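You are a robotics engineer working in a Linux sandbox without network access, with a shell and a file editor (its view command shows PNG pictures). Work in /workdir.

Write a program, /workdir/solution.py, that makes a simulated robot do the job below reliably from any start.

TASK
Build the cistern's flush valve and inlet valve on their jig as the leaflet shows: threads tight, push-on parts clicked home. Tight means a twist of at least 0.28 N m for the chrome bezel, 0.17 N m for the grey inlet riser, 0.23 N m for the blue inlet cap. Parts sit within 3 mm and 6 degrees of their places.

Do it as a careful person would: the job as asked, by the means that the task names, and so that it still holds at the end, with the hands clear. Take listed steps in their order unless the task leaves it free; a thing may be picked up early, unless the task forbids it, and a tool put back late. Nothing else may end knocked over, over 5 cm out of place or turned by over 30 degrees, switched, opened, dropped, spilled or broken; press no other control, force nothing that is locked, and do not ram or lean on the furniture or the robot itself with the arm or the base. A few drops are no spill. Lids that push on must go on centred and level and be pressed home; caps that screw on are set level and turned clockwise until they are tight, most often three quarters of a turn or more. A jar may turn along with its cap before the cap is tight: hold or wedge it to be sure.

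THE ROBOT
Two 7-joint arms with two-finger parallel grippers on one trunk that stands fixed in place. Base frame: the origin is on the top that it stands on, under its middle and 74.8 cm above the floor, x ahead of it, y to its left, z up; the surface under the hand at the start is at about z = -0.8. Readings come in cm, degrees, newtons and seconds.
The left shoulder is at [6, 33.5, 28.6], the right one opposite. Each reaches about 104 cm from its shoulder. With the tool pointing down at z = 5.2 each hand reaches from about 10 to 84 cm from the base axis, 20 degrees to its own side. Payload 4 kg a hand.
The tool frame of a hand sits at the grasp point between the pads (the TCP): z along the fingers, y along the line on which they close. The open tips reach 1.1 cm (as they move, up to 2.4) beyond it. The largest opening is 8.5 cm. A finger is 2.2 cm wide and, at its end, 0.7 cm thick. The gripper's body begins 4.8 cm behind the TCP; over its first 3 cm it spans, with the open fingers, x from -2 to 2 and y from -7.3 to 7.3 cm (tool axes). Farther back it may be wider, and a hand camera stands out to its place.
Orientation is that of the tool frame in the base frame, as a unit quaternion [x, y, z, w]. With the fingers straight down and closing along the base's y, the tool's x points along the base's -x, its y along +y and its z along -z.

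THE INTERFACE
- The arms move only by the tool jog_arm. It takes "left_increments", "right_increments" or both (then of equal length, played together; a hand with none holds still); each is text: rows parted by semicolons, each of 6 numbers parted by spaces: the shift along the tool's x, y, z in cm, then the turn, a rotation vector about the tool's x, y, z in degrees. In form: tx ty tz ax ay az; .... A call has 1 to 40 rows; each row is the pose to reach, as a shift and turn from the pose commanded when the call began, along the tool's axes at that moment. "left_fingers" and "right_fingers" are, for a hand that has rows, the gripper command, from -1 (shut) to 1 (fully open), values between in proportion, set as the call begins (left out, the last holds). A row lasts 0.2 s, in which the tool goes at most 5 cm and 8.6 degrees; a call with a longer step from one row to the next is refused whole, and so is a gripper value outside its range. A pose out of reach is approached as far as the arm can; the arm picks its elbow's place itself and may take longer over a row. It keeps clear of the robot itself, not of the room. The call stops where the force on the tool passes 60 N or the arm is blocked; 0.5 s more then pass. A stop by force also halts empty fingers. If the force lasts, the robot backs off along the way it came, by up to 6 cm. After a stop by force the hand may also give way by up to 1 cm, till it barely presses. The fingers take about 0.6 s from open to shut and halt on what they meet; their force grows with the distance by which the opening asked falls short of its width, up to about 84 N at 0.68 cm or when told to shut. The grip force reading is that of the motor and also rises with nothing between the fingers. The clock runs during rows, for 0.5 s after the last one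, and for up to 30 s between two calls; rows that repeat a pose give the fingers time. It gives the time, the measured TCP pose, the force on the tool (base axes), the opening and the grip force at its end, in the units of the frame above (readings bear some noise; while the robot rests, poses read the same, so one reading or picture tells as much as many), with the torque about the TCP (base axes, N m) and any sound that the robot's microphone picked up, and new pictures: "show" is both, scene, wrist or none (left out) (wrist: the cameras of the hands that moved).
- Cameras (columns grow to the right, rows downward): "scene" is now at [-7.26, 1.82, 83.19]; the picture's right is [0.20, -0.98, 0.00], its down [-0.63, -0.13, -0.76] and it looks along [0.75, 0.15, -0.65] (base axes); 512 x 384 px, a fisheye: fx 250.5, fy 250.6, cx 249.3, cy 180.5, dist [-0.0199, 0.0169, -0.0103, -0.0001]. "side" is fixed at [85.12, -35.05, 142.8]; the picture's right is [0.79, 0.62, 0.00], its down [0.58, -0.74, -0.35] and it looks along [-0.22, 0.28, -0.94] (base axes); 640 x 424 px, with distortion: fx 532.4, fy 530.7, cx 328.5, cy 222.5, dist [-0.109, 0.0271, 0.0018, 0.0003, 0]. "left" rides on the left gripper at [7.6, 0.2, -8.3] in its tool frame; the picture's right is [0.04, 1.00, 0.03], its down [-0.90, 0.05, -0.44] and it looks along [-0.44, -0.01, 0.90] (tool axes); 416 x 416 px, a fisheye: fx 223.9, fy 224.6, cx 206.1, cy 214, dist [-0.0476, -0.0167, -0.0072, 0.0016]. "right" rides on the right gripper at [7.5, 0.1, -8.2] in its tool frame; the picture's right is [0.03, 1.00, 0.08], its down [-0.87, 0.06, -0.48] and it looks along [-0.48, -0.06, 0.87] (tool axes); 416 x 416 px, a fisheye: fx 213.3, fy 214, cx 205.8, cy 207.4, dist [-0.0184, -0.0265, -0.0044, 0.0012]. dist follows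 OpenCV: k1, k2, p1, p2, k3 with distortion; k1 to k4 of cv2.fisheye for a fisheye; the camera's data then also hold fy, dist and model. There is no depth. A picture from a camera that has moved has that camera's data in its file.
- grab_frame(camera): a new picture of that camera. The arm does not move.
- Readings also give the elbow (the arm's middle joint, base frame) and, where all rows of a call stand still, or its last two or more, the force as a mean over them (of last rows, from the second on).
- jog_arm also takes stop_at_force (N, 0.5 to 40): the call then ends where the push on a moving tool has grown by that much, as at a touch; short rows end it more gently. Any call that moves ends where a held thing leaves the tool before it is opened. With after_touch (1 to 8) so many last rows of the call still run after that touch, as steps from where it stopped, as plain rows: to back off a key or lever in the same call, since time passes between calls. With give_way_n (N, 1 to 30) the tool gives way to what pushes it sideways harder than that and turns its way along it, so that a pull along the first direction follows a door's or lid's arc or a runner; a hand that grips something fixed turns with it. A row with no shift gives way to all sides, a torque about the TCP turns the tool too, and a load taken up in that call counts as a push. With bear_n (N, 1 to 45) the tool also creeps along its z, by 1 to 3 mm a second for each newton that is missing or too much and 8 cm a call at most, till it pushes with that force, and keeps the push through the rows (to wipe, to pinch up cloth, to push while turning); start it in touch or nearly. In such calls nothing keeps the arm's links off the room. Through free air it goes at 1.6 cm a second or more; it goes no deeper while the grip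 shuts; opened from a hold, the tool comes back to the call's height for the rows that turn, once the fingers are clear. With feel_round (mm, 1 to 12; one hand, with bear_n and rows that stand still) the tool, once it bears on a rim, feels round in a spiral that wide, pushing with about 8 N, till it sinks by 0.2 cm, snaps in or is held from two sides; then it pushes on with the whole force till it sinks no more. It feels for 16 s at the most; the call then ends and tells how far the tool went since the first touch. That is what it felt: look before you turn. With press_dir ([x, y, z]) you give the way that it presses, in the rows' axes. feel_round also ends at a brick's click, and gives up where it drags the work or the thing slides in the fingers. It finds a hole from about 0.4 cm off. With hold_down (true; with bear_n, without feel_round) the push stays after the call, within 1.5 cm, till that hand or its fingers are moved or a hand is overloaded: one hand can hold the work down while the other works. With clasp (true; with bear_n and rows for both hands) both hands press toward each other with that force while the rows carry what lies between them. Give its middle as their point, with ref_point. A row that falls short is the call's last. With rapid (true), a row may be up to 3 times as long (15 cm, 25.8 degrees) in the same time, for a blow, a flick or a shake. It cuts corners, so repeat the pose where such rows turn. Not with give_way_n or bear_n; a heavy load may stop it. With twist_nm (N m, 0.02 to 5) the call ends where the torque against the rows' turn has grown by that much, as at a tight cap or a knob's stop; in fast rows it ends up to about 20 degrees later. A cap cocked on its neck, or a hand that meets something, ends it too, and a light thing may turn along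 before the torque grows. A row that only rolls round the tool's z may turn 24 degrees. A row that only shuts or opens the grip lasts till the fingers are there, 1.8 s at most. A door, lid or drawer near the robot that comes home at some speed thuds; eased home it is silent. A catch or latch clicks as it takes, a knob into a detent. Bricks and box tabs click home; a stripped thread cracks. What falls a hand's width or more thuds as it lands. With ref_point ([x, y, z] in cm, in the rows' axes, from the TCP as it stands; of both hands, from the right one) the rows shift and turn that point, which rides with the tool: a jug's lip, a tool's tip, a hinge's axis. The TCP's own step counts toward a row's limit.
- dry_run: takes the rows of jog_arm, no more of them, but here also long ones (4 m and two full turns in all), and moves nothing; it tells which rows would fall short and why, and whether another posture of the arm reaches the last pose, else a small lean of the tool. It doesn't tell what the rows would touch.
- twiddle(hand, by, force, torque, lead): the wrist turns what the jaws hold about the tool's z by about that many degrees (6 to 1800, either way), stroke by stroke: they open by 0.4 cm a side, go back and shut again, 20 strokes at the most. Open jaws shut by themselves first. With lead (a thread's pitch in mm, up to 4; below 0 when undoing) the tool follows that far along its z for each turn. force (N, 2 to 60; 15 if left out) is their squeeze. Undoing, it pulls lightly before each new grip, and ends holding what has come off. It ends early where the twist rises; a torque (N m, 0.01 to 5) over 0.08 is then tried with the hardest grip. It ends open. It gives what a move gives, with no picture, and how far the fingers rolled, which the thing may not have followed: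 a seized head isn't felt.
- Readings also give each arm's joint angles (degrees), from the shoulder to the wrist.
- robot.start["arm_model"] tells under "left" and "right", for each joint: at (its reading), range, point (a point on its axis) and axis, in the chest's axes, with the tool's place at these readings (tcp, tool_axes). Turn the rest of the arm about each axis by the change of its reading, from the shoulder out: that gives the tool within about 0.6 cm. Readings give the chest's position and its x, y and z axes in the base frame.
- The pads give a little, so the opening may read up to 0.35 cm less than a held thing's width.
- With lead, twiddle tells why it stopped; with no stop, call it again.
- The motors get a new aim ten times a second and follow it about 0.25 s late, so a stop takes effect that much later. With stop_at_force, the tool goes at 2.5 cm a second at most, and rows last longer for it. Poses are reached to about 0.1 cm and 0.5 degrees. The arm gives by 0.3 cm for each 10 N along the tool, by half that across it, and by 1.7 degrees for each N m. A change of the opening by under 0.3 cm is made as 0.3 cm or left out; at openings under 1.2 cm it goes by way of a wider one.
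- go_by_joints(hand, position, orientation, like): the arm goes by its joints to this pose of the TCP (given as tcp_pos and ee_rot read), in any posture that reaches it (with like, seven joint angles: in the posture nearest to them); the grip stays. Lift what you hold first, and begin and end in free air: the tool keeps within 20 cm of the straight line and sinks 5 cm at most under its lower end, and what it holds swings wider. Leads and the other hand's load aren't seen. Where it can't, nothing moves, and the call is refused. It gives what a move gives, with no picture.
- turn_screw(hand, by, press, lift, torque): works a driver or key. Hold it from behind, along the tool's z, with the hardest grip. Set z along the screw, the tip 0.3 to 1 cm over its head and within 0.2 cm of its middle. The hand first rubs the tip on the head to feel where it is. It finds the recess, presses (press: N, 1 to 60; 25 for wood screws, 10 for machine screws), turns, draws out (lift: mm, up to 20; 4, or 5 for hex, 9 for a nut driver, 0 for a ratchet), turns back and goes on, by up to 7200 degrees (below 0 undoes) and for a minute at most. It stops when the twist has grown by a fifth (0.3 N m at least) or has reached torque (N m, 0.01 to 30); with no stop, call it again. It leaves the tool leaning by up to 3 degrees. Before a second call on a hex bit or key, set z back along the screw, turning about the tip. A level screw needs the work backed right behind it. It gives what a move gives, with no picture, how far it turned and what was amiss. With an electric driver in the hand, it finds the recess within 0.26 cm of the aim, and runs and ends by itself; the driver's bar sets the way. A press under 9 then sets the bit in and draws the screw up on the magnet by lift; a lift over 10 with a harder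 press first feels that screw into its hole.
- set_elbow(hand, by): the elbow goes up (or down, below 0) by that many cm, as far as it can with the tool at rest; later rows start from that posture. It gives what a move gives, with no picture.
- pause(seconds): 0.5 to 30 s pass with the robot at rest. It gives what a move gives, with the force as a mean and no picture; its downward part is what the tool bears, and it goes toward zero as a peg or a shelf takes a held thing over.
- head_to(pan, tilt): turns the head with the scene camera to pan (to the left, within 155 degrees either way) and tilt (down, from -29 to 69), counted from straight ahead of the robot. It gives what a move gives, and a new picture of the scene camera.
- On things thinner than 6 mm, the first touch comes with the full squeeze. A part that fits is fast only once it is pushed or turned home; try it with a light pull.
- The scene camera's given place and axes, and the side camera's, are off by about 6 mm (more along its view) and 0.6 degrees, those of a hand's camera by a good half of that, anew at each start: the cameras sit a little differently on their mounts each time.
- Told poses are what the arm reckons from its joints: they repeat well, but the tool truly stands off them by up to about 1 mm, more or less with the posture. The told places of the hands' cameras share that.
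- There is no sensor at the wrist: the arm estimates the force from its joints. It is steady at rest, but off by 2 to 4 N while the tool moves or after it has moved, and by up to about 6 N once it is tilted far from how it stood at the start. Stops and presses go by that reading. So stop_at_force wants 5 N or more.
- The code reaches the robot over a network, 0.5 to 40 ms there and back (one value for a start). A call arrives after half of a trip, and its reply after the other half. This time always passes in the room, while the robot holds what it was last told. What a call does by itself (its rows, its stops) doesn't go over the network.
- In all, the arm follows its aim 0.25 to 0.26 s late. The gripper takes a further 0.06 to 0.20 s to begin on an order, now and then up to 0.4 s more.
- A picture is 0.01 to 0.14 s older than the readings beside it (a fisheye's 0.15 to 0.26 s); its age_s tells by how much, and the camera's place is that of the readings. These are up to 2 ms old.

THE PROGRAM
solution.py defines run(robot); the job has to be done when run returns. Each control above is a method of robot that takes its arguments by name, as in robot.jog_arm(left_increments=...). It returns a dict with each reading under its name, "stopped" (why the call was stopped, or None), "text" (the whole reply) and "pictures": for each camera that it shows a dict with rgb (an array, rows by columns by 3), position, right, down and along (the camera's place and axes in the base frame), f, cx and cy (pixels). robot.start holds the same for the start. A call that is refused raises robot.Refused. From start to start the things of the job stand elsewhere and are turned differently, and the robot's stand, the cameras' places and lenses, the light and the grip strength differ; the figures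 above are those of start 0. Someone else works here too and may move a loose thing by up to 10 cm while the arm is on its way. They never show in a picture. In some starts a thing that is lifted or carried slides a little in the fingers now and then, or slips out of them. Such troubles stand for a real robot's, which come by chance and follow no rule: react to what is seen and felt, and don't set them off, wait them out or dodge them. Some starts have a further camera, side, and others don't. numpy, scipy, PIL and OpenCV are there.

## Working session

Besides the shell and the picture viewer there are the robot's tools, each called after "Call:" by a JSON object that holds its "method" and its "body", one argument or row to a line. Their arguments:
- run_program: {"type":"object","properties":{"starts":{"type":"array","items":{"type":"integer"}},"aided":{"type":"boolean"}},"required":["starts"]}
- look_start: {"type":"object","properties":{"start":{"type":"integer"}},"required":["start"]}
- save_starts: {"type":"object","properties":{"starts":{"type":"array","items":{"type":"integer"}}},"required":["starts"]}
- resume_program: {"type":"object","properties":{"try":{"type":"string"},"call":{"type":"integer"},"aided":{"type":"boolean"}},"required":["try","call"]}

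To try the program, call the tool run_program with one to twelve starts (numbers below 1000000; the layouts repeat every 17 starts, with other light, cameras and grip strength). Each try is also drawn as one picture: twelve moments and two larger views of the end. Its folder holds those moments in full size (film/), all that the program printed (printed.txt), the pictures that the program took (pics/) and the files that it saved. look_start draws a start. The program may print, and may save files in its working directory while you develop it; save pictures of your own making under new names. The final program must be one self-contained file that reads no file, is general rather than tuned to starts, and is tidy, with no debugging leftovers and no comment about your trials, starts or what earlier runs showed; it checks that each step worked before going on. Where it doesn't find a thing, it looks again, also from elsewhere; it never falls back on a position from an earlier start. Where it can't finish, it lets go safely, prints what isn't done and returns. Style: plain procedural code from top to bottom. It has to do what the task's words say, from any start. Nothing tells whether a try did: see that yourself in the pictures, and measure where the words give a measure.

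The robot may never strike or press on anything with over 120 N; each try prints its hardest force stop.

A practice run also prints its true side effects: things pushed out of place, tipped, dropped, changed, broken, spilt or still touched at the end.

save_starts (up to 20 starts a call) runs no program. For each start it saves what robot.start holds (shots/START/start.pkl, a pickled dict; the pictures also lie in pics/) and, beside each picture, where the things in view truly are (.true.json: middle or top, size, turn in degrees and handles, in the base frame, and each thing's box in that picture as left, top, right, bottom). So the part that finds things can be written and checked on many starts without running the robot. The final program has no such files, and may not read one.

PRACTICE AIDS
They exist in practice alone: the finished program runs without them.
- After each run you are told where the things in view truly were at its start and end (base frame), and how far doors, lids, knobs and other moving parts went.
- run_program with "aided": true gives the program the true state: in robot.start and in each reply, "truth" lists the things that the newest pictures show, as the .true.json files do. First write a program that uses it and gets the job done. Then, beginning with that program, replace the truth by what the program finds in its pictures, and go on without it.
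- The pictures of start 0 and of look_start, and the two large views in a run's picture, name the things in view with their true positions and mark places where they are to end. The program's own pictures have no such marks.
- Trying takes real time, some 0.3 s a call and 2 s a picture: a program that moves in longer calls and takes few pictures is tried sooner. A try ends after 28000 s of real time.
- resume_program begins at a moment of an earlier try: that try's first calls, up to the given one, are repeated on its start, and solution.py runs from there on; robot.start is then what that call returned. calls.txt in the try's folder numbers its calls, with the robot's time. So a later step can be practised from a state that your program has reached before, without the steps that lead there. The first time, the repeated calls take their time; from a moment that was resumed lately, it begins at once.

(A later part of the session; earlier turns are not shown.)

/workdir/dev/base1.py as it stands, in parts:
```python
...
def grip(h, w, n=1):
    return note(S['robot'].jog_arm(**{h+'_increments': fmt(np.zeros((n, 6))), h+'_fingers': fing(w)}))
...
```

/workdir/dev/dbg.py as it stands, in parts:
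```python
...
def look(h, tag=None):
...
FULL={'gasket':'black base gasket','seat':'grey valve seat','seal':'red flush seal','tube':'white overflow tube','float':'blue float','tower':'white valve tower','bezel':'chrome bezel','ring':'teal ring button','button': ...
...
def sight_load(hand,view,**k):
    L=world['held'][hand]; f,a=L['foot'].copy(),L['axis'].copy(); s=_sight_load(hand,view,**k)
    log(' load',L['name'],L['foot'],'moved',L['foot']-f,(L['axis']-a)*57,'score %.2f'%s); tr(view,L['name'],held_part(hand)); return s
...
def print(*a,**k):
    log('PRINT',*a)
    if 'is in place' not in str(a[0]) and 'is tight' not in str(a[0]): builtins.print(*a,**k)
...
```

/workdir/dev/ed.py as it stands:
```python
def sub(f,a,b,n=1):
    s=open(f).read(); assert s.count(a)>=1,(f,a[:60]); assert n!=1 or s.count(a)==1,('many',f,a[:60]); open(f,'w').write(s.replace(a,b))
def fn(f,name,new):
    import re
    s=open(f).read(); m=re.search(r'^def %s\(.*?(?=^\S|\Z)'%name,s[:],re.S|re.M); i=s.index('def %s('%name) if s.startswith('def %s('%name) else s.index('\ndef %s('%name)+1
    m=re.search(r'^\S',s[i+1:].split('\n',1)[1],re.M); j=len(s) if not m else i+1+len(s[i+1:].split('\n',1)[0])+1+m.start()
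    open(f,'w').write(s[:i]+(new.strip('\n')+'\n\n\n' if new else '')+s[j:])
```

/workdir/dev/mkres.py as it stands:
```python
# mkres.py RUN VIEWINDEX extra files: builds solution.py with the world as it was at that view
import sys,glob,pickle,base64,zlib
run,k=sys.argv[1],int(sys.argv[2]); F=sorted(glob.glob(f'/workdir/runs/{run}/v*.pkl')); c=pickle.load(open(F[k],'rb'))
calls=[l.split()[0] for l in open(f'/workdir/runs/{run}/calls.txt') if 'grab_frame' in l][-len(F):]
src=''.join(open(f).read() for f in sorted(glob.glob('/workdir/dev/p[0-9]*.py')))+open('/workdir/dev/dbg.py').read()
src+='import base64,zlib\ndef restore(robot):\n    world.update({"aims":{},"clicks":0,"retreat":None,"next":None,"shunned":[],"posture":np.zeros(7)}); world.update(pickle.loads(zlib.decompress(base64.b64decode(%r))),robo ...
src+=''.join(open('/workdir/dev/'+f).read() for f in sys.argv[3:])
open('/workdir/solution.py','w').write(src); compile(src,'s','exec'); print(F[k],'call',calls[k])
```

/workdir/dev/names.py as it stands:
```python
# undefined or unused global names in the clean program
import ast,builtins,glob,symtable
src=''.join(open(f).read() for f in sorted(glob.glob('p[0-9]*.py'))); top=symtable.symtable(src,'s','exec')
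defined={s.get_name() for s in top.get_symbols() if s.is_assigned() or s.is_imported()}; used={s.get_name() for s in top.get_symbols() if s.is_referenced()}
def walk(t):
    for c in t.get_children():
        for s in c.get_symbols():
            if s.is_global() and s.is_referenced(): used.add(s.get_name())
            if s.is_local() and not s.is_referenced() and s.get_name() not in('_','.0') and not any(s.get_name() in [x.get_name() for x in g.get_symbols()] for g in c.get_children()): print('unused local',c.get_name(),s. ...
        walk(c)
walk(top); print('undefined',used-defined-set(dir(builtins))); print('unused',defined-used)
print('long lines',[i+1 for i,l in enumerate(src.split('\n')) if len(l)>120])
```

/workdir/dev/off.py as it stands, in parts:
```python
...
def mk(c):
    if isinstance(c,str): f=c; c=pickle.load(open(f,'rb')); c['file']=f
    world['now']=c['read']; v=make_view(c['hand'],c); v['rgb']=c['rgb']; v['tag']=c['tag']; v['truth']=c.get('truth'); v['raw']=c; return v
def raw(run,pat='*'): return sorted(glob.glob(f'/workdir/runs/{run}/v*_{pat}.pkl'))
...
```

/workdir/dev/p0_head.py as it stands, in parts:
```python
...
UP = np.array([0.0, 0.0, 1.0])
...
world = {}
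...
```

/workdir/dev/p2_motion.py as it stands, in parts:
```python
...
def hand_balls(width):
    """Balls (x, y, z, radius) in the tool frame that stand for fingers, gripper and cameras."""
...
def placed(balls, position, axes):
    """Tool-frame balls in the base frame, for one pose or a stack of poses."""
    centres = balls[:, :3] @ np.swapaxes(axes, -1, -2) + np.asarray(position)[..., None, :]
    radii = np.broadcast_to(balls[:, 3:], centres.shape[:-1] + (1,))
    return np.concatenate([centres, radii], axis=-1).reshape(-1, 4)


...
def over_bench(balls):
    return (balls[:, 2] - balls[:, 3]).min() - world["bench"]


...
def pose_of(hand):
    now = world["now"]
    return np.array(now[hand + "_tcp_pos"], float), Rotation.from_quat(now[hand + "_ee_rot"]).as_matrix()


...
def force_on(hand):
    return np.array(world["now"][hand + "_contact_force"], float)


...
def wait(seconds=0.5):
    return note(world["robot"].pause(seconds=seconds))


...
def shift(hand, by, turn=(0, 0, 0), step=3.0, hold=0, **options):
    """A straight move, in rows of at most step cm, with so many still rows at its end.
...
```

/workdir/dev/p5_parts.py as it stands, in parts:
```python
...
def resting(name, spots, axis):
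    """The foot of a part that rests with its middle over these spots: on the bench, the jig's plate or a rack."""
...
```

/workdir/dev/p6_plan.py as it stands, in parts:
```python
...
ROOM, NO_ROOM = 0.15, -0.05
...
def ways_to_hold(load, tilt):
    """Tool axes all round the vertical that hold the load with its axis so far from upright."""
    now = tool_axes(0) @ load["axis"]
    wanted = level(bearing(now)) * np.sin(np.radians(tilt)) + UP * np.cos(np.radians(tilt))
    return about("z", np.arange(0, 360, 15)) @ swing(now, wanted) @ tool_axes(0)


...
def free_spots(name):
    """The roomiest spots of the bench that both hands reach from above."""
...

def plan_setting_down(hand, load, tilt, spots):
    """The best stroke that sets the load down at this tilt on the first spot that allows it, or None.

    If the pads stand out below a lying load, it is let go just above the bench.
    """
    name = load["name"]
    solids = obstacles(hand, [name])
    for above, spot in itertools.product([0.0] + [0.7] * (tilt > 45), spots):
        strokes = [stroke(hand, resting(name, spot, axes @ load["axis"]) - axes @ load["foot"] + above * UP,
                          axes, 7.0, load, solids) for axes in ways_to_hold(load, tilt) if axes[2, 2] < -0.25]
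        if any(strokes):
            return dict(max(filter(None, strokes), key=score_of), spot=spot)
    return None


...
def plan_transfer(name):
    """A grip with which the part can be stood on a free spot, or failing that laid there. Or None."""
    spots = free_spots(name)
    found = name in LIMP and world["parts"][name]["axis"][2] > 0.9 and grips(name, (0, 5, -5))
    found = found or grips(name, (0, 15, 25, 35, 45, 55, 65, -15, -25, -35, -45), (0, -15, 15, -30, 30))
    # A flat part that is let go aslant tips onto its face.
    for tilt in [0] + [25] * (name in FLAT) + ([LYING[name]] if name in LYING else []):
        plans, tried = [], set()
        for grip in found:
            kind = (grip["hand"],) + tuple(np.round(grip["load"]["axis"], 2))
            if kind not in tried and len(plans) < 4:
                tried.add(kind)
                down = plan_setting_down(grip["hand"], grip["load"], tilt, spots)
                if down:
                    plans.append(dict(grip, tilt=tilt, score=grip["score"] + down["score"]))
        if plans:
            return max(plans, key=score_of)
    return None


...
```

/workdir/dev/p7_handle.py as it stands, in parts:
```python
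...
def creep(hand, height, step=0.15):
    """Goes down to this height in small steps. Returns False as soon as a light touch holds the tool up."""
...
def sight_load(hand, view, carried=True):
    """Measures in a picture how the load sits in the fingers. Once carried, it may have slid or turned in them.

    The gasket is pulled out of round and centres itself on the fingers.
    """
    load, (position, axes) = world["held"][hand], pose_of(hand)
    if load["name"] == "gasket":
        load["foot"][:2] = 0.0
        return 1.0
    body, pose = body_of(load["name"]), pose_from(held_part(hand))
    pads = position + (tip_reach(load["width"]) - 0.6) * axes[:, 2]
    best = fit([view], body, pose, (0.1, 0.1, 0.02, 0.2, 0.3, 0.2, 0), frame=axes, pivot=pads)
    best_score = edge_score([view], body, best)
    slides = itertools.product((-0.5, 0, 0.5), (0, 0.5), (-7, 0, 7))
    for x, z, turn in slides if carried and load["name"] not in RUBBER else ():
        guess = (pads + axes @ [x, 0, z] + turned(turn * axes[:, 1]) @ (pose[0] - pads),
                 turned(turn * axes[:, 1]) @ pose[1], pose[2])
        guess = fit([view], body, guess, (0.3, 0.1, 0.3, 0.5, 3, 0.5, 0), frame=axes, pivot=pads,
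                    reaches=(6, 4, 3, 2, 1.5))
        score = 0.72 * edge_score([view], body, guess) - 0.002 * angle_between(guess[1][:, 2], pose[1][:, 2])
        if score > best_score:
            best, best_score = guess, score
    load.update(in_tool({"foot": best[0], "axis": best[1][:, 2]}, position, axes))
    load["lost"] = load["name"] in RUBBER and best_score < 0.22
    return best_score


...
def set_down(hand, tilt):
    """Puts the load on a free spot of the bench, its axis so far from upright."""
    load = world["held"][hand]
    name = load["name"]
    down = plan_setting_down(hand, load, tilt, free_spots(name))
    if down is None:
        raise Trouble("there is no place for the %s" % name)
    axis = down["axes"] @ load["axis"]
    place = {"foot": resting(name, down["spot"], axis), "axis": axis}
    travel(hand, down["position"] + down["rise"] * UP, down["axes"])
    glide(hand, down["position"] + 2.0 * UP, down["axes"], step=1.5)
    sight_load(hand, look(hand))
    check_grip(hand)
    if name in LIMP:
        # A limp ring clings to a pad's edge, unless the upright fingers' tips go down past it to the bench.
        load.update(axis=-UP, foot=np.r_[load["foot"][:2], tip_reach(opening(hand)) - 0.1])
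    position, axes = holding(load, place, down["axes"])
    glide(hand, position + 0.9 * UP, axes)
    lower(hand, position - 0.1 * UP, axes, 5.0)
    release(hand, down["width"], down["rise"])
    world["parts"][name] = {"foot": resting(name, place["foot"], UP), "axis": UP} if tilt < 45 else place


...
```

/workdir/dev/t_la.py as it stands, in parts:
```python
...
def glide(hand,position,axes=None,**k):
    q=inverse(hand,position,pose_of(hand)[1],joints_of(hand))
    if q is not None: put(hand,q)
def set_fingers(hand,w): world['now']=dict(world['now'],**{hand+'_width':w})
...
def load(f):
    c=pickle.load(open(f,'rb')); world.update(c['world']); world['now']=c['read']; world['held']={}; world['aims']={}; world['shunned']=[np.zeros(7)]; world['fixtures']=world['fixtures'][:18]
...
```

```bash
cd /workdir/dev && export OMP_NUM_THREADS=1 OPENBLAS_NUM_THREADS=1 && mkdir -p bak60 && cp p[0-9]*.py bak60/ && python3 - <<'E'
from ed import *
sub('p7_handle.py','''        load["foot"][:2] = 0.0
        return 1.0''','''        load["foot"] = UP * (load["foot"] @ load["axis"]) / load["axis"][2]
        return 1.0''')
sub('p6_plan.py','def plan_setting_down(hand, load, tilt, spots):','def plan_setting_down(hand, load, tilt, spots, may_drop):')
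sub('p6_plan.py','If the pads stand out below a lying load, it is let go just above the bench.','If the pads stand out below a load that may drop, it is let go just above the bench.')
sub('p6_plan.py','[0.0] + [0.7] * (tilt > 45)','[0.0] + [0.7] * may_drop')
sub('p6_plan.py','plan_setting_down(grip["hand"], grip["load"], tilt, spots)','plan_setting_down(grip["hand"], grip["load"], tilt, spots, may_drop=tilt > 45)')
sub('p7_handle.py','plan_setting_down(hand, load, tilt, free_spots(name))','plan_setting_down(hand, load, tilt, free_spots(name), may_drop=True)')
E
sh mk.sh dbg.py; python3 names.py | tail -3
cat > t_g2.py <<'E'
exec(open('/workdir/dev/off.py').read())
F=raw('060_start1053')
c=pickle.load(open(F[-1],'rb')); world.update(c['world']); v=mk(c); h=c['hand']; L=world['held'][h]; print(L); sight_load(h,v); print(L); del world['parts']['gasket']
sp=free_spots('gasket')
ax=ways_to_hold(L,0)[0]; p=resting('gasket',sp[0],UP)-ax@L['foot']; print('over bench',over_bench(placed(np.vstack([hand_balls(L['width']),hand_balls(L['width']-1.7)]),p,ax)))
print(plan_setting_down(h,L,0,sp,False) is not None,plan_setting_down(h,L,0,sp,True) is not None)
E
python3 t_g2.py; grep -n -A45 "load tube" ../runs/060_start1057/log.txt | sed -n 1,95p | cut -c1-190
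```

```text
built 2241
undefined set()
unused {'run'}
long lines []
{'foot': array([0.48, 0.  , 2.55]), 'axis': array([-0.26, -0.  , -0.97]), 'name': 'gasket', 'width': np.float64(3.0674044322320384)}
{'foot': array([0.  , 0.  , 2.68]), 'axis': array([-0.26, -0.  , -0.97]), 'name': 'gasket', 'width': np.float64(3.0674044322320384)}
over bench 0.013602507177985612
True True
243: load tube [-0.05 -0.04  8.38] moved [-0.05 -0.04 -0.  ] [0.01 0.   0.  ] score 0.61
244-   pick<build_in<persist t400 l [ 25.34 -14.24  15.56]  F [ 0.6  0.5 -0.2] Tz-0.12 w 1.93 78.4 e[-1  2  4]  
245-   go_joints<route<park<trave t402 r [ 42.39 -23.11  66.05]  F [-2.1  3.  -2.3] Tz-0.19 w 8.53 0.0 e[ 0  2 -3]  
246-   go_joints<route<travel<put t402 l [ 25.36 -14.31  18.03] d[ -8.36 -11.55   5.76] F [0.8 0.2 0. ] Tz-0.01 w 1.93 78.6 e[1 1 3]  
247-   go_joints<route<travel<put t406 l [33.74 -2.78 18.03] d[-0.06  0.03  5.76] F [ 0.5  0.3 -0.6] Tz0.06 w 1.93 78.8 e[-4  2  3]  
248-   go_joints<route<travel<put t407 l [33.74 -2.79 15.79] d[-0.06  0.02  3.52] F [-0.1 -0.6  1. ] Tz0.02 w 1.93 78.4 e[-4  1 -3]  
249-   wait<look<put_in<build_in< t408 l [33.75 -2.83 15.84] d[-0.03 -0.03  3.57] F [ 0.1 -0.5  1.1] Tz0.02 w 1.93 78.5 e[-3 -3  2]  
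250: load tube [-0.02 -0.03  8.39] moved [0.02 0.01 0.  ] [0.1 0.  0. ] score 0.58
251- home tube [-0.05  0.09 -0.  ] score 0.62
252-   glide<insert<put_in t409 l [33.74 -2.63 14.23] d[-0.04  0.15  1.95] F [0.6 0.3 1.1] Tz0.08 w 1.93 79.0 e[3 4 1]  
253-   glide<insert<put_in t410 l [33.72 -2.62 14.18] d[-0.07  0.17  1.9 ] F [0.3 0.2 1.1] Tz0.11 w 1.93 78.3 e[ 4  2 -4]  
254-   creep<<genexpr><insert t410 l [33.7  -2.63 14.08] d[-0.09  0.16  1.8 ] F [1.  0.4 0.5] Tz0.24 w 1.93 78.9 e[2 1 1]  
255-   creep<<genexpr><insert t411 l [33.69 -2.64 13.93] d[-0.1   0.15  1.65] F [0.9 0.6 0.8] Tz0.17 w 1.93 78.7 e[1 0 1]  
256-   creep<<genexpr><insert t412 l [33.66 -2.6  13.69] d[-0.13  0.19  1.41] F [1.6 0.3 0.9] Tz0.06 w 1.93 78.5 e[-2  4 -8]  
257-   creep<<genexpr><insert t413 l [33.69 -2.61 13.62] d[-0.1   0.18  1.34] F [1.7 0.3 0.5] Tz0.07 w 1.93 78.6 e[1 3 0]  
258-   creep<<genexpr><insert t413 l [33.68 -2.6  13.48] d[-0.11  0.19  1.2 ] F [1.5 0.2 1.6] Tz0.06 w 1.93 78.3 e[0 4 1]  
259-   creep<<genexpr><insert t414 l [33.68 -2.62 13.34] d[-0.11  0.17  1.06] F [1.4 0.9 1.3] Tz-0.02 w 1.93 78.1 e[0 2 2]  
260-   creep<<genexpr><insert t415 l [33.7  -2.62 13.21] d[-0.09  0.17  0.93] F [1.  0.9 1.5] Tz-0.04 w 1.93 78.6 e[ 2  2 -7]  
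261-   creep<<genexpr><insert t415 l [33.69 -2.62 13.11] d[-0.1   0.17  0.83] F [0.8 0.7 1.9] Tz0.01 w 1.93 77.9 e[ 1  2 -2]  
262-   creep<<genexpr><insert t416 l [33.68 -2.6  12.97] d[-0.11  0.19  0.69] F [1.1 0.7 2. ] Tz0.07 w 1.93 78.3 e[ 0  4 -1]  
263-   creep<<genexpr><insert t417 l [33.69 -2.64 12.83] d[-0.1   0.15  0.55] F [0.6 0.7 1.6] Tz-0.05 w 1.93 78.2 e[1 0 0]  
264-   creep<<genexpr><insert t418 l [33.7  -2.65 12.71] d[-0.08  0.13  0.43] F [0.4 0.4 1.3] Tz-0.09 w 1.93 78.8 e[ 2 -1  3]  
265-   creep<<genexpr><insert t418 l [33.7  -2.64 12.49] d[-0.09  0.15  0.21] F [-0.1  0.3  0.9] Tz0.08 w 1.93 77.9 e[ 2  0 -4]  
266-   creep<<genexpr><insert t419 l [33.7  -2.66 12.36] d[-0.09  0.13  0.08] F [-0.2 -0.2  1.1] Tz0.02 w 1.93 78.5 e[ 2 -2 -2]  
267-   creep<<genexpr><insert t420 l [33.69 -2.64 12.25] d[-0.09  0.14 -0.03] F [-0.3  0.5  0.4] Tz0.05 w 1.93 78.6 e[ 1  0 -3]  
268-   back_off<put_in<build_in t420 l [33.69 -2.64 12.26] d[-0.09  0.14 -0.02] F [-0.4  0.3  0.4] Tz0.05 w 1.93 78.4 e[1 0 1]  
269-   set_fingers<release<put_in t421 l [33.69 -2.64 12.26]  F [-0.4  0.6  0.7] Tz0.04 w 3.67 0.1 e[0 0 0]  
270-   release<put_in<build_in t422 l [33.68 -2.62 16.77]  F [0.8 0.9 0. ] Tz-0.20 w 3.67 0.1 e[-1  2  1]  
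271-   set_fingers<put_in<build_i t424 l [33.68 -2.63 16.75]  F [0.6 0.6 0. ] Tz-0.20 w 8.53 0.0 e[-1  1 -1]  
272-   wait<look<put_in<build_in< t425 l [33.68 -2.63 16.75]  F [0.9 0.6 0.1] Tz-0.20 w 8.53 0.0 e[-1  1 -1]  
273- at_home tube NO
274-PRINT At the tube: it does not sit as it should.
275-   back_off<draw_back<recover t426 l [33.68 -2.63 16.75]  F [0.7 0.6 0. ] Tz-0.20 w 8.53 0.0 e[-1  1  0]  
276-   glide<look_around<find_aga t427 l [33.64 -2.6  17.6 ]  F [ 0.5  0.3 -0.4] Tz-0.04 w 8.53 0.1 e[-2 -1  0]  
277-   set_fingers<look_around<fi t428 l [33.64 -2.6  17.57]  F [ 0.6  0.3 -0.6] Tz-0.04 w 8.53 0.0 e[-2 -1 -3]  
278-   set_fingers<look_around<fi t428 r [ 42.39 -23.11  66.05]  F [-2.   3.1 -2.3] Tz-0.18 w 8.53 0.0 e[ 0  2 -3]  
279-   go_joints<route<park<trave t430 r [ 42.39 -23.11  66.05]  F [-2.   3.  -2.3] Tz-0.19 w 8.53 0.1 e[ 0  2 -3]  
280-   go_joints<route<travel<clo t438 l [40.86 -0.27 20.24]  F [-0.7 -1.   0.6] Tz-0.07 w 8.53 0.0 e[ 0  3 -3]  
281-   wait<look<close_ups<views_ t439 l [40.86 -0.27 20.25]  F [-0.6 -1.1  0.4] Tz-0.07 w 8.53 0.0 e[ 0  3 -2]  
282-   go_joints<route<park<trave t440 r [ 42.39 -23.11  66.05]  F [-2.1  2.9 -2. ] Tz-0.17 w 8.53 0.0 e[ 0  2 -3]  
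283-   go_joints<route<travel<clo t441 l [40.87 -0.28 24.07]  F [ 0.6 -0.2  0.1] Tz-0.16 w 8.53 0.2 e[5 4 7]  
284-   go_joints<route<travel<clo t449 l [29.13  3.28 24.06]  F [ 0.7  1.  -0.8] Tz-0.23 w 8.53 0.2 e[ 5 -5  6]  
285-   go_joints<route<travel<clo t450 l [29.09  3.35 20.27]  F [-0.2 -0.4  1.4] Tz-0.08 w 8.53 0.0 e[1 2 0]  
286-   wait<look<close_ups<views_ t451 l [29.09  3.35 20.27]  F [-0.1 -0.4  1.4] Tz-0.07 w 8.53 0.0 e[1 2 0]  
287-   go_joints<route<park<trave t452 r [ 42.39 -23.11  66.05]  F [-2.   2.9 -2.3] Tz-0.16 w 8.53 0.1 e[ 0  2 -3]  
288-   go_joints<route<travel<clo t454 l [29.08  3.38 24.06]  F [ 0.6 -0.9 -1.7] Tz0.00 w 8.53 0.1 e[3 2 6]  
289-   go_joints<route<travel<clo t461 l [29.73 -8.93 23.98]  F [-0.2  0.9 -1. ] Tz-0.04 w 8.53 0.1 e[ 3  5 -2]  
290-   go_joints<route<travel<clo t462 l [29.63 -8.95 20.21]  F [-0.5 -0.3 -1.3] Tz0.00 w 8.53 0.1 e[-7  3 -6]  
291-   wait<look<close_ups<views_ t463 l [29.72 -8.96 20.26]  F [-0.5 -0.1 -1.4] Tz0.00 w 8.53 0.1 e[ 2  2 -1]  
292- at_home tube NO
293-   set_fingers<look_around<fi t472 l [29.72 -8.96 20.25]  F [-0.5 -0.2 -1.5] Tz0.00 w 8.53 0.1 e[ 2  2 -2]  
294-   set_fingers<look_around<fi t472 r [ 42.39 -23.11  66.05]  F [-2.1  2.8 -2.3] Tz-0.16 w 8.53 0.1 e[ 0  2 -3]  
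295-   go_joints<route<park<trave t474 r [ 42.39 -23.11  66.05]  F [-1.9  3.  -2.2] Tz-0.17 w 8.53 0.2 e[ 0  2 -3]  
--
369: load tube [5.   0.06 4.62] moved [0.01 0.06 0.  ] [ 0.01 -0.   -0.02] score 0.64
370-   pick<put_aside<build_in t668 r [35.74 15.77  8.86]  F [-3.  -0.1 -0.3] Tz0.22 w 1.93 78.6 e[-7  1  5]  
371-   go_joints<route<travel<set t670 r [35.81 15.77 24.02]  F [-2.4 -0.5 -0.5] Tz0.11 w 1.93 79.1 e[ 2 -2  2]  
372-   go_joints<route<travel<set t673 r [24.88 -6.38 16.61]  F [ 0.2  1.5 -0.9] Tz-0.03 w 1.93 79.0 e[-5  1  0]  
373-   go_joints<route<travel<set t676 r [17.16 -4.98 24.  ]  F [-1.3  0.2 -2.8] Tz-0.22 w 1.93 78.4 e[6 3 0]  
374-   go_joints<route<travel<set t678 r [17.07 -5.03 13.2 ]  F [-0.5  1.3 -1.8] Tz-0.09 w 1.93 79.3 e[-3 -2 -4]  
375-   glide<set_down<put_aside t679 r [17.1  -5.06  8.23]  F [-0.8  0.4 -1.6] Tz-0.24 w 1.93 78.9 e[ 0 -5 -1]  
376-   wait<look<set_down<put_asi t680 r [17.08 -5.05  8.21]  F [-0.9  0.3 -1.6] Tz-0.25 w 1.93 79.0 e[-2 -4 -3]  
377: load tube [4.93 0.08 4.62] moved [-0.07  0.02  0.  ] [ 0.01  0.13 -0.02] score 0.64
378-   glide<set_down<put_aside t681 r [17.09 -5.05  7.02]  F [ 0.2  1.2 -1.2] Tz-0.15 w 1.93 79.3 e[-6 -4 -6]  
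379-   glide<lower<set_down t682 r [17.15 -5.01  6.3 ]  F [-0.4  0.8  0.5] Tz-0.11 w 1.93 78.8 e[0 0 0] STOP 
380-   set_fingers<release<set_do t683 r [17.15 -5.01  6.29]  F [-0.5  0.8  0. ] Tz-0.14 w 3.67 0.1 e[ 0  0 -1]  
381-   release<set_down<put_aside t685 r [17.11 -5.09 13.27]  F [-1.2  0.3 -2.8] Tz-0.25 w 3.67 0.1 e[-4 -8 -3]  
382-   set_fingers<pick<build_in< t687 l [42.41 23.09 66.11]  F [ 1.4 -0.1 -1.1] Tz-0.27 w 3.73 0.0 e[ 2 -6  3]  
383-   go_joints<route<park<trave t689 r [39.3  -7.9  31.08]  F [-1.   2.  -0.8] Tz-0.09 w 3.67 0.0 e[-3  2  7]  
384-   go_joints<route<park<trave t692 r [ 42.36 -23.14  66.11]  F [-1.2  1.3 -0.7] Tz-0.18 w 3.67 0.1 e[-3 -1  3]  
385-   go_joints<route<travel<pic t694 l [39.19 -0.46 40.6 ]  F [0.5 0.2 1.5] Tz-0.03 w 3.73 0.1 e[-7  1 -7]  
386-   go_joints<route<travel<pic t696 l [15.96 -4.   15.5 ]  F [ 0.8 -0.7  0. ] Tz-0.09 w 3.73 0.1 e[-4  0 -2]  
387-   wait<look<pick<build_in<pe t698 l [16.   -4.02 15.55]  F [ 0.8 -0.6  0.1] Tz-0.09 w 3.73 0.0 e[ 0 -2  3]  
388- sight tube [ 0.27  0.01 -0.  ] [0. 0. 1.] score 0.75
389-   glide<pick<build_in t699 l [16.26 -3.96 13.48]  F [-0.7 -0.3 -0.6] Tz-0.01 w 3.73 0.1 e[-1  3 -4]  
390-   glide<lower<pick t701 l [16.26 -3.93  7.98]  F [-0.4  0.5  1.3] Tz0.06 w 3.73 0.2 e[-1  6 -4]  
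391-   set_fingers<pick<build_in< t703 l [16.24 -3.95  8.09]  F [-0.8  0.1  2.4] Tz-0.01 w 1.93 79.8 e[-3  4  7]  
392-   wait<look<pick<build_in<pe t704 l [16.24 -3.95  8.09]  F [-0.9  0.1  2.5] Tz-0.01 w 1.93 80.1 e[-3  4  7]  
393: load tube [-0.09 -0.02  8.49] moved [-0.08 -0.02 -0.  ] [0.03 0.01 0.  ] score 0.61
394-   pick<build_in<persist t705 l [16.26 -3.96 15.51]  F [ 0.1  0.6 -0.7] Tz-0.07 w 1.93 79.7 e[-1  3 -1]  
395-   go_joints<route<travel<put t708 l [33.76 -2.81 15.86] d[-0.02  0.01  3.48] F [-1.2 -0.1  0.6] Tz-0.01 w 1.93 80.0 e[-1  1 -7]  
396-   wait<look<put_in<build_in< t709 l [33.72 -2.83 15.87] d[-0.06 -0.01  3.49] F [-1.1 -0.1  0.7] Tz-0.02 w 1.93 79.6 e[-5 -1 -6]  
397: load tube [-0.14 -0.03  8.49] moved [-0.04 -0.01  0.  ] [0.06 0.02 0.  ] score 0.67
398- home tube [0.01 0.18 0.  ] score 0.60
399-   glide<insert<put_in t710 l [33.74 -2.67 14.35] d[-0.04  0.19  1.97] F [-0.4 -0.4  0. ] Tz0.02 w 1.93 79.6 e[-4  1  2]  
400-   glide<insert<put_in t711 l [33.75 -2.68 14.34] d[-0.03  0.18  1.96] F [-0.2 -0.3  0.2] Tz0.04 w 1.93 79.7 e[-1 -5  1]  
401-   creep<<genexpr><insert t712 l [33.77 -2.64 14.17] d[-0.01  0.22  1.79] F [-0.1 -0.4 -0.1] Tz0.07 w 1.93 80.2 e[ 1 -1 -1]  
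402-   creep<<genexpr><insert t712 l [33.76 -2.65 14.02] d[-0.02  0.21  1.64] F [-0.1 -0.2 -0.2] Tz0.11 w 1.93 79.2 e[ 0 -2 -1]  
403-   creep<<genexpr><insert t713 l [33.74 -2.65 13.89] d[-0.04  0.21  1.51] F [-0.2 -0.5 -0.1] Tz0.09 w 1.93 80.3 e[-2 -2  1]  
404-   creep<<genexpr><insert t714 l [33.76 -2.61 13.74] d[-0.02  0.25  1.36] F [-0.8 -0.9  0.1] Tz0.10 w 1.93 79.9 e[0 2 1]  
405-   creep<<genexpr><insert t714 l [33.74 -2.63 13.6 ] d[-0.04  0.23  1.22] F [-0.9 -0.5  0.1] Tz-0.07 w 1.93 80.3 e[-2  0  2]  
406-   creep<<genexpr><insert t715 l [33.78 -2.65 13.44] d[-0.    0.21  1.06] F [-0.8 -0.5  0.2] Tz0.08 w 1.93 79.5 e[ 2 -2  1]  
407-   creep<<genexpr><insert t716 l [33.78 -2.64 13.41] d[-0.    0.22  1.03] F [-0.8 -0.3  0.2] Tz0.08 w 1.93 80.1 e[ 2 -1  3]  
408-   creep<<genexpr><insert t716 l [33.75 -2.65 13.16] d[-0.03  0.21  0.78] F [-0.3 -0.7  0.3] Tz0.05 w 1.93 79.8 e[-1 -2 -7]  
409-   creep<<genexpr><insert t717 l [33.74 -2.65 13.03] d[-0.04  0.21  0.65] F [-0.1 -0.4  0.2] Tz0.08 w 1.93 80.3 e[-2 -2 -5]  
```

```bash
cd /workdir/dev && cat p0b_shapes.py; ls ../runs/060_start1057/ | sed -n 30,52p; cat zv.py
```

```text
# ---------------------------------------------------------------- the things' shapes

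# Each part as a stack of rings from its foot up: (low, high, inner radius, outer radius).
# All things share one size factor, which is measured on the jig.
RINGS = {
    "gasket": [(0, 0.7, 2.2, 2.87)],
    "seat": [(0, 3.0, 1.0, 1.75), (3.0, 3.8, 1.0, 2.9), (3.8, 4.4, 2.08, 2.4)],
    "seal": [(0, 0.7, 1.05, 1.97)],
    "tube": [(0, 1.6, 0.65, 0.95), (1.6, 1.9, 0.65, 1.7), (1.9, 10.4, 0.65, 0.95)],
    "float": [(0, 0.15, 1.08, 1.9), (0.15, 3.42, 1.08, 2.05), (3.42, 3.6, 1.08, 1.9)],
    "tower": [(0, 10.0, 2.5, 2.9), (10.0, 10.6, 1.05, 2.9), (10.6, 11.6, 1.05, 1.8)],
    "bezel": [(0, 1.0, 1.85, 2.33), (1.0, 1.3, 0.42, 2.33), (1.3, 1.6, 0.42, 2.7), (1.6, 2.2, 2.38, 2.7)],
    "ring": [(0, 1.5, 1.07, 2.22)],
    "button": [(0, 2.5, 0, 0.32), (2.5, 4.8, 0, 0.97), (4.8, 5.0, 0, 0.82)],
    "riser": [(0, 1.2, 0.7, 1.0), (1.2, 2.2, 0.7, 1.55), (2.2, 5.7, 0.7, 1.0), (5.7, 6.35, 0.7, 1.55),
              (6.35, 13.2, 0.7, 1.0)],
    "cup": [(0, 0.15, 1.2, 2.37), (0.15, 3.8, 1.2, 2.55), (3.8, 4.0, 1.2, 2.37)],
    "filter": [(0, 1.8, 0, 0.62), (1.8, 2.7, 0, 0.98), (2.7, 3.3, 0, 0.26)],
    "diaphragm": [(0, 0.8, 0.34, 0.96)],
    "cap": [(0, 2.8, 1.1, 1.67), (2.8, 3.08, 0, 1.67), (3.08, 3.3, 0, 1.53)],
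}

# The jig in its own frame: x from the flush boss to the inlet boss, y toward the leaflet.
# Rings are (x, y, low, high, inner, outer), boxes (x, y, low, high, half length, half width).
FLUSH_X, INLET_X = -4.5, 5.0
JIG = {"rings": [(FLUSH_X, 0, 0.8, 3.33, 1.85, 2.98), (FLUSH_X, 0, 3.33, 3.77, 1.85, 2.07),
                 (INLET_X, 0, 0.8, 3.33, 1.13, 1.87)],
       "boxes": [(0, 0, 0, 0.8, 9.0, 4.9)]}
RACK = {"rings": [], "boxes": [(0, 0, 0, 3.25, 6.35, 2.3), (0, 0, 0, 0.2, 8.7, 1.1)]}
SHEET = {"rings": [], "boxes": [(0, 15.2, -0.3, 0, 21.0, 15.2)]}
# Half the length and half the depth of the bench's usable top, round the jig.
BENCH = np.array([63.0, 40.0])
# The fully open fingers' pads as the camera sees them, along the tool's y, z and x.
PADS = {"rings": [], "boxes": [(side * 4.64, -0.87, -1.1, 1.07, 0.29, 1.71) for side in (-1, 1)]}


def shape(name):
    return np.array(RINGS[name], float) * world["scale"]


def length(name):
    return shape(name)[-1, 1]


def body_of(name):
    return {"rings": [(0, 0) + ring for ring in RINGS[name]], "boxes": []}


v022_putin-gasket.pkl
v023_settlegasket-gasket.pkl
v024_putin-gasket.pkl
v025_pick-seat.pkl
v026_pick-seat.pkl
v027_putin-seat.pkl
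v028_putin-seat.pkl
v029_goover-seat.pkl
v030_pick-seal.pkl
v031_pick-seal.pkl
v032_putin-seal.pkl
v033_putin-seal.pkl
v034_goover-seal.pkl
v035_settleseal-seal.pkl
v036_pick-tube.pkl
v037_pick-tube.pkl
v038_putin-tube.pkl
v039_putin-tube.pkl
v040_closeups-tube.pkl
v041_closeups-tube.pkl
v042_closeups-tube.pkl
v043_overview-tube.pkl
v044_overview-tube.pkl
# zv.py run:name:idx...: views zoomed on the part's home (or, for pick views, on the TCP's way down)
exec(open('/workdir/dev/off.py').read())
ims=[]
for a in sys.argv[1:]:
    run,name,ks=a.split(':'); F=raw(run)
    for k in ks.split(','):
        f=F[int(k)] if k.isdigit() else raw(run,'putin-'+name)[int(k[1:])]
        c=pickle.load(open(f,'rb')); world.update(c['world']); v=mk(c); p=home_of(name)['foot']+length(name)/2*UP
        if 'pick' in f and name in world['parts']: p=middle_of(name,world['parts'][name])
        u=project(v,p[None])[0]; half=4.5*v['focal'][0]/np.linalg.norm(p-v['eye']); s=160/half
        m=gam(cv2.warpAffine(v['rgb'],np.array([[s,0,160-s*u[0]],[0,s,160-s*u[1]]]),(320,320),flags=cv2.INTER_CUBIC),0.6).copy(); ims.append(label(m,run[9:]+' '+os.path.basename(f)))
tile(ims,5,'/tmp/t.png')
```

```bash
cd /workdir/dev && cat > r12.py <<'E'
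def run(robot):
    restore(robot); world['room']=ROOM; world['held']={}
    h='left'
    def see(tag):
        v=look(h,tag)
        for n in ('tube','seal','seat'):
            t=v['truth'].get(FULL[n]); builtins.print(tag,n,t and (t['centre'],t.get('tilt')))
    see('before')
    set_fingers(h,3.67); see('open')
    shift(h,4.5*UP,step=1.5); see('up')
    set_fingers(h,8.5); see('wide')
    wait(5); see('later')
E
python3 mkres.py 060_start1057 38 r12.py; grep -n "" ../runs/060_start1057/calls.txt | awk -F: '{print}' | grep -E " (41[89]|42[0-6])\.[0-9]" | cut -c1-200
```

```text
/workdir/runs/060_start1057/v038_putin-tube.pkl call 262
276:276 418.2 s jog_arm
277:277 418.9 s jog_arm
278:278 419.6 s jog_arm
279:279 420.3 s jog_arm
280:280 421.4 s jog_arm
281:281 422.5 s jog_arm
282:282 423.8 s jog_arm
283:283 424.8 s pause
284:284 424.8 s grab_frame
285:285 425.9 s jog_arm
286:286 426.6 s jog_arm
```

Call:
{"method": "resume_program", "body": {
  "try": "060_start1057",
  "call": 279,
  "aided": true
}}

```text
start 1057: the program ran to its end; ended at 435 s after 14 calls; force stops 0; side effects: none; picture: runs/061_start1057/film.png
truly, at the start (base frame, cm): black base gasket middle [17.8, -11.6, 0.1]; red flush seal middle [45.9, -4.0, 0.1]; white overflow tube middle [25.3, -14.3, 4.8], turned -117.0 degrees; blue float middle [58.7, 18.3, 1.5], turned 134.0 degrees; green centre button middle [30.0, -9.7, 2.9], turned 168.0 degrees; black float cup middle [23.6, 31.7, 1.7], turned -77.0 degrees; yellow inlet filter middle [53.5, -32.0, 1.3], turned -53.0 degrees; orange diaphragm middle [23.0, -16.4, 0.1], turned 75.0 degrees; grey valve seat middle [20.0, -1.5, 1.9], turned -162.0 degrees; white valve tower middle [42.9, 37.1, 2.6],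 turned -46.0 degrees; chrome bezel middle [25.2, 4.9, 0.8], turned -18.0 degrees; teal ring button middle [13.2, 8.8, 0.4], turned 30.0 degrees; grey inlet riser middle [44.3, -29.3, 8.2], turned -90.0 degrees; blue inlet cap middle [47.1, -45.8, 1.3], turned 73.0 degrees; leaflet middle [59.7, -7.6, 12.2], turned -95.0 degrees
truly, at the end (base frame, cm): black base gasket middle [33.8, -2.7, 3.4]; red flush seal middle [33.6, -2.7, 5.1]; white overflow tube middle [10.5, -18.2, 1.1], turned 16.0 degrees; blue float middle [58.7, 18.3, 1.5], turned 134.0 degrees; green centre button middle [30.0, -9.7, 2.9], turned 168.0 degrees; black float cup middle [23.6, 31.7, 1.7], turned -77.0 degrees; yellow inlet filter middle [53.5, -32.0, 1.3], turned -53.0 degrees; orange diaphragm middle [23.0, -16.4, 0.1], turned 75.0 degrees; grey valve seat middle [33.7, -2.8, 3.2], turned -126.0 degrees; white valve tower middle [42.9, 37.1, 2.6], turned -46.0 degrees; chrome bezel middle [25.2, 4.9, 0.8], turned -18.0 degrees; teal ring button middle [13.2, 8.8, 0.4], turned 30.0 degrees; grey inlet riser middle [44.3, -29.3, 8.2], turned -90.0 degrees; blue inlet cap middle [47.1, -45.8, 1.3], turned 73.0 degrees; leaflet middle [59.7, -7.6, 12.2], turned -95.0 degrees
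before tube ([33.7, -2.7, 9.1], 0)
before seal ([33.7, -2.7, 5.1], None)
before seat ([33.7, -2.8, 3.2], 0)
open tube ([21.5, -9.6, 1.1], 95)
open seal ([33.6, -2.7, 5.1], None)
open seat ([33.7, -2.8, 3.2], 0)
up tube ([10.6, -18.2, 1.1], 95)
up seal ([33.6, -2.7, 5.1], None)
up seat ([33.7, -2.8, 3.2], 0)
wide tube ([10.5, -18.2, 1.1], 95)
wide seal ([33.6, -2.7, 5.1], None)
wide seat ([33.7, -2.8, 3.2], 0)
later tube ([10.5, -18.2, 1.1], 95)
later seal ([33.6, -2.7, 5.1], None)
later seat ([33.7, -2.8, 3.2], 0)
```

```bash
cd /workdir/dev && export OMP_NUM_THREADS=1 OPENBLAS_NUM_THREADS=1 && python3 zv.py 060_start1057:seal:35,38 061_start1057:seal:0,1,2; cat ../runs/061_start1057/log.txt | cut -c1-170
```

```text
   wait<look<see t421 l [33.71 -2.66 12.24]  F [-0.5  0.4  0.4] Tz0.04 w 1.93 77.5 e[  -7   14 -358]  
   set_fingers<_run_code t422 l [33.71 -2.66 12.24]  F [-0.4  0.6  0.8] Tz0.05 w 3.67 0.0 e[  -7   14 -358]  
   wait<look<see t423 l [33.71 -2.66 12.24]  F [-0.5  0.5  0.6] Tz0.04 w 3.67 0.0 e[  -7   14 -358]  
   _run_code t425 l [33.66 -2.63 16.73]  F [-0.6  0.6  0.2] Tz-0.12 w 3.67 0.4 e[ -12   17 -359]  
   wait<look<see t426 l [33.66 -2.64 16.68]  F [-0.7  0.7  0.5] Tz-0.12 w 3.67 0.0 e[ -12   16 -364]  
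   set_fingers<_run_code t427 l [33.66 -2.64 16.68]  F [-0.7  0.5  0.3] Tz-0.12 w 8.53 0.0 e[ -12   16 -364]  
   wait<look<see t428 l [33.66 -2.64 16.68]  F [-0.8  0.6  0.5] Tz-0.12 w 8.53 0.0 e[ -12   16 -364]  
   wait<_run_code<_run_module t434 l [33.66 -2.64 16.68]  F [-0.7  0.6  0.4] Tz-0.12 w 8.53 0.0 e[ -12   16 -364]  
   wait<look<see t435 l [33.66 -2.64 16.68]  F [-0.7  0.6  0.5] Tz-0.12 w 8.53 0.0 e[ -12   16 -364]  
```

View /tmp/t.png

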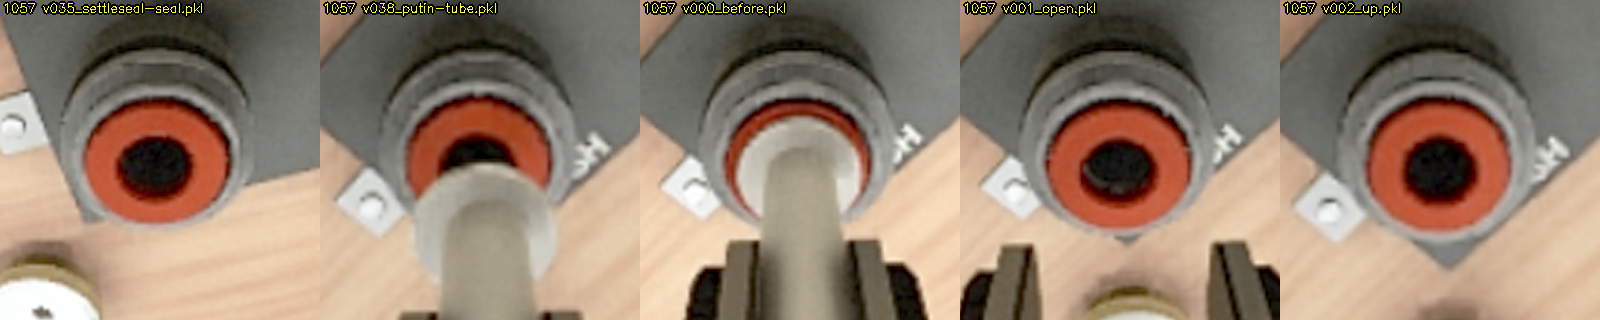

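```bash
cd /workdir/dev && cat > r12.py <<'E'
def run(robot):
    restore(robot); world['room']=ROOM; world['held']={}; world['aims']={}
    h='left'; p0,ax=pose_of(h); rng=np.random.default_rng(1)
    def see():
        r=robot.grab_frame(camera=h); T={t['name']:t for t in r['truth']}
        t,s=T.get(FULL['tube']),T.get(FULL['seal']); return (t and (t['centre'],t.get('tilt'))),s and s['centre']
    for i in range(40):
        d=DEPTHS[i%len(DEPTHS)]
        p=p0+np.r_[rng.uniform(-.04,.04,2)*(i>0),d]
        if i: glide(h,p+0.6*UP,ax)
        creep(h,p[2]); z=pose_of(h)[0][2]-p0[2]; f=force_on(h)
        if GENTLE: set_fingers(h,2.3)
        set_fingers(h,3.67); t,s=see(); builtins.print(i,'%.2f'%z,f[2],t,s)
        if not t or t[1]>20: break
        glide(h,np.r_[p0[:2],p0[2]+t[0][2]-9.1],ax)
        set_fingers(h,2.6); set_fingers(h,0.85); shift(h,0.8*UP,step=0.4)
DEPTHS=[0.0]; GENTLE=False
E
python3 mkres.py 060_start1057 38 r12.py
```

```text
/workdir/runs/060_start1057/v038_putin-tube.pkl call 262
```

Call:
{"method": "resume_program", "body": {
  "try": "060_start1057",
  "call": 279,
  "aided": true
}}

```text
start 1057: the program ran to its end; ended at 421 s after 2 calls; force stops 0; side effects: none; picture: runs/062_start1057/film.png
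truly, at the start (base frame, cm): black base gasket middle [17.8, -11.6, 0.1]; red flush seal middle [45.9, -4.0, 0.1]; white overflow tube middle [25.3, -14.3, 4.8], turned -117.0 degrees; blue float middle [58.7, 18.3, 1.5], turned 134.0 degrees; green centre button middle [30.0, -9.7, 2.9], turned 168.0 degrees; black float cup middle [23.6, 31.7, 1.7], turned -77.0 degrees; yellow inlet filter middle [53.5, -32.0, 1.3], turned -53.0 degrees; orange diaphragm middle [23.0, -16.4, 0.1], turned 75.0 degrees; grey valve seat middle [20.0, -1.5, 1.9], turned -162.0 degrees; white valve tower middle [42.9, 37.1, 2.6], turned -46.0 degrees; chrome bezel middle [25.2, 4.9, 0.8], turned -18.0 degrees; teal ring button middle [13.2, 8.8, 0.4], turned 30.0 degrees; grey inlet riser middle [44.3, -29.3, 8.2], turned -90.0 degrees; blue inlet cap middle [47.1, -45.8, 1.3], turned 73.0 degrees; leaflet middle [59.7, -7.6, 12.2], turned -95.0 degrees
truly, at the end (base frame, cm): black base gasket middle [33.8, -2.7, 3.4]; red flush seal middle [33.7, -2.7, 5.1]; white overflow tube middle [27.8, 4.2, 2.8], turned 39.0 degrees; blue float middle [58.7, 18.3, 1.5], turned 134.0 degrees; green centre button middle [30.0, -9.7, 2.9], turned 168.0 degrees; black float cup middle [23.6, 31.7, 1.7], turned -77.0 degrees; yellow inlet filter middle [53.5, -32.0, 1.3], turned -53.0 degrees; orange diaphragm middle [23.0, -16.4, 0.1], turned 75.0 degrees; grey valve seat middle [33.7, -2.8, 3.2], turned -126.0 degrees; white valve tower middle [42.9, 37.1, 2.6], turned -46.0 degrees; chrome bezel middle [25.0, 5.2, 0.8], turned -18.0 degrees; teal ring button middle [13.2, 8.8, 0.4], turned 30.0 degrees; grey inlet riser middle [44.3, -29.3, 8.2], turned -90.0 degrees; blue inlet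 cap middle [47.1, -45.8, 1.3], turned 73.0 degrees; leaflet middle [59.7, -7.6, 12.2], turned -95.0 degrees
0 0.00 0.4 ([27.8, 4.2, 2.8], 78) [33.7, -2.7, 5.1]
```

```bash
cd /workdir/dev && sed -i 's/^DEPTHS=.*/DEPTHS=[-0.25]; GENTLE=False/' r12.py && python3 mkres.py 060_start1057 38 r12.py
```

```text
/workdir/runs/060_start1057/v038_putin-tube.pkl call 262
```

Call:
{"method": "resume_program", "body": {
  "try": "060_start1057",
  "call": 279,
  "aided": true
}}

```text
start 1057: the program ran to its end; ended at 769 s after 425 calls; force stops 0; side effects: cw overflow is still touched; picture: runs/063_start1057/film.png
truly, at the start (base frame, cm): black base gasket middle [17.8, -11.6, 0.1]; red flush seal middle [45.9, -4.0, 0.1]; white overflow tube middle [25.3, -14.3, 4.8], turned -117.0 degrees; blue float middle [58.7, 18.3, 1.5], turned 134.0 degrees; green centre button middle [30.0, -9.7, 2.9], turned 168.0 degrees; black float cup middle [23.6, 31.7, 1.7], turned -77.0 degrees; yellow inlet filter middle [53.5, -32.0, 1.3], turned -53.0 degrees; orange diaphragm middle [23.0, -16.4, 0.1], turned 75.0 degrees; grey valve seat middle [20.0, -1.5, 1.9], turned -162.0 degrees; white valve tower middle [42.9, 37.1, 2.6], turned -46.0 degrees; chrome bezel middle [25.2, 4.9, 0.8], turned -18.0 degrees; teal ring button middle [13.2, 8.8, 0.4], turned 30.0 degrees; grey inlet riser middle [44.3, -29.3, 8.2], turned -90.0 degrees; blue inlet cap middle [47.1, -45.8, 1.3], turned 73.0 degrees; leaflet middle [59.7, -7.6, 12.2], turned -95.0 degrees
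truly, at the end (base frame, cm): black base gasket middle [33.8, -2.7, 3.4]; red flush seal middle [33.9, -2.9, 5.1]; white overflow tube middle [33.8, -2.9, 9.9], turned -31.0 degrees; blue float middle [58.7, 18.3, 1.5], turned 134.0 degrees; green centre button middle [30.0, -9.7, 2.9], turned 168.0 degrees; black float cup middle [23.6, 31.7, 1.7], turned -77.0 degrees; yellow inlet filter middle [53.5, -32.0, 1.3], turned -53.0 degrees; orange diaphragm middle [23.0, -16.4, 0.1], turned 75.0 degrees; grey valve seat middle [33.7, -2.8, 3.2], turned -126.0 degrees; white valve tower middle [42.9, 37.1, 2.6], turned -46.0 degrees; chrome bezel middle [25.2, 4.9, 0.8], turned -18.0 degrees; teal ring button middle [13.2, 8.8, 0.4], turned 30.0 degrees; grey inlet riser middle [44.3, -29.3, 8.2], turned -90.0 degrees; blue inlet cap middle [47.1, -45.8, 1.3], turned 73.0 degrees; leaflet middle [59.7, -7.6, 12.2], turned -95.0 degrees
0 -0.05 4.7 ([33.7, -2.8, 9.1], 0) [33.7, -2.9, 5.1]
1 -0.04 4.3 ([33.7, -2.8, 9.1], 0) [33.7, -2.8, 5.1]
2 0.00 4.1 ([33.6, -2.9, 9.1], 1) [33.7, -2.8, 5.2]
3 -0.01 4.4 ([33.6, -2.7, 9.1], 1) [33.9, -2.8, 5.2]
4 -0.04 4.7 ([33.7, -2.7, 9.1], 0) [33.9, -2.8, 5.1]
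5 -0.15 3.0 ([33.7, -2.8, 9.1], 0) [33.9, -2.8, 5.1]
6 -0.02 7.0 ([33.7, -2.9, 9.1], 0) [33.9, -2.8, 5.1]
7 -0.17 4.1 ([33.8, -2.8, 9.1], 0) [33.9, -2.8, 5.1]
8 -0.05 4.9 ([33.8, -2.9, 9.1], 0) [33.9, -2.8, 5.1]
9 -0.18 1.5 ([33.7, -2.7, 9.1], 0) [33.9, -2.8, 5.1]
10 -0.03 5.9 ([33.7, -2.8, 9.1], 0) [33.9, -2.8, 5.1]
11 -0.18 2.6 ([33.8, -2.8, 9.1], 0) [33.9, -2.8, 5.1]
12 -0.17 2.6 ([33.8, -2.8, 9.1], 0) [33.9, -2.8, 5.1]
13 -0.17 2.4 ([33.7, -2.8, 9.1], 0) [33.9, -2.8, 5.1]
14 -0.17 3.2 ([33.7, -2.9, 9.1], 0) [33.9, -2.8, 5.1]
15 -0.06 5.1 ([33.8, -2.9, 9.1], 0) [33.9, -2.8, 5.1]
16 -0.07 4.3 ([33.7, -2.9, 9.1], 0) [33.9, -2.8, 5.1]
17 -0.19 3.9 ([33.8, -2.8, 9.1], 0) [33.9, -2.8, 5.1]
18 0.54 9.1 ([33.8, -2.8, 9.1], 0) [33.9, -2.8, 5.1]
19 -0.17 3.6 ([33.8, -2.8, 9.1], 0) [33.9, -2.8, 5.1]
20 -0.16 3.0 ([33.8, -2.9, 9.1], 0) [33.9, -2.8, 5.1]
21 0.53 6.6 ([33.8, -2.9, 9.1], 0) [33.9, -2.8, 5.1]
22 -0.19 2.1 ([33.8, -2.9, 9.1], 0) [33.9, -2.8, 5.1]
23 0.57 8.1 ([33.8, -2.8, 9.1], 0) [33.9, -2.8, 5.1]
24 0.58 8.1 ([33.8, -2.8, 9.1], 0) [33.9, -2.8, 5.1]
25 -0.14 2.7 ([33.7, -2.8, 9.1], 0) [33.8, -2.8, 5.1]
26 -0.17 3.6 ([33.7, -2.8, 9.1], 0) [33.8, -2.8, 5.1]
27 -0.14 3.6 ([33.7, -2.8, 9.1], 0) [33.8, -2.8, 5.1]
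28 -0.11 3.3 ([33.8, -2.9, 9.1], 0) [33.8, -2.8, 5.1]
29 -0.06 5.8 ([33.8, -2.9, 9.1], 0) [33.8, -2.8, 5.1]
30 -0.07 4.2 ([33.7, -2.7, 9.1], 0) [33.8, -2.8, 5.1]
31 -0.15 3.4 ([33.8, -2.8, 9.1], 0) [33.8, -2.8, 5.1]
32 -0.15 2.8 ([33.8, -2.8, 9.1], 0) [33.8, -2.8, 5.1]
33 -0.26 0.6 ([33.7, -2.8, 9.1], 0) [33.8, -2.8, 5.1]
34 -0.03 3.9 ([33.8, -2.8, 9.1], 0) [33.8, -2.8, 5.1]
35 -0.18 1.1 ([33.8, -2.8, 9.1], 0) [33.8, -2.8, 5.2]
36 -0.02 5.9 ([33.8, -2.8, 9.1], 0) [33.9, -2.8, 5.1]
37 -0.03 4.1 ([33.8, -2.9, 9.1], 0) [33.9, -2.9, 5.1]
38 -0.03 5.8 ([33.8, -2.8, 9.1], 0) [33.9, -2.9, 5.1]
39 -0.15 2.3 ([33.8, -2.9, 9.1], 0) [33.9, -2.9, 5.1]
```

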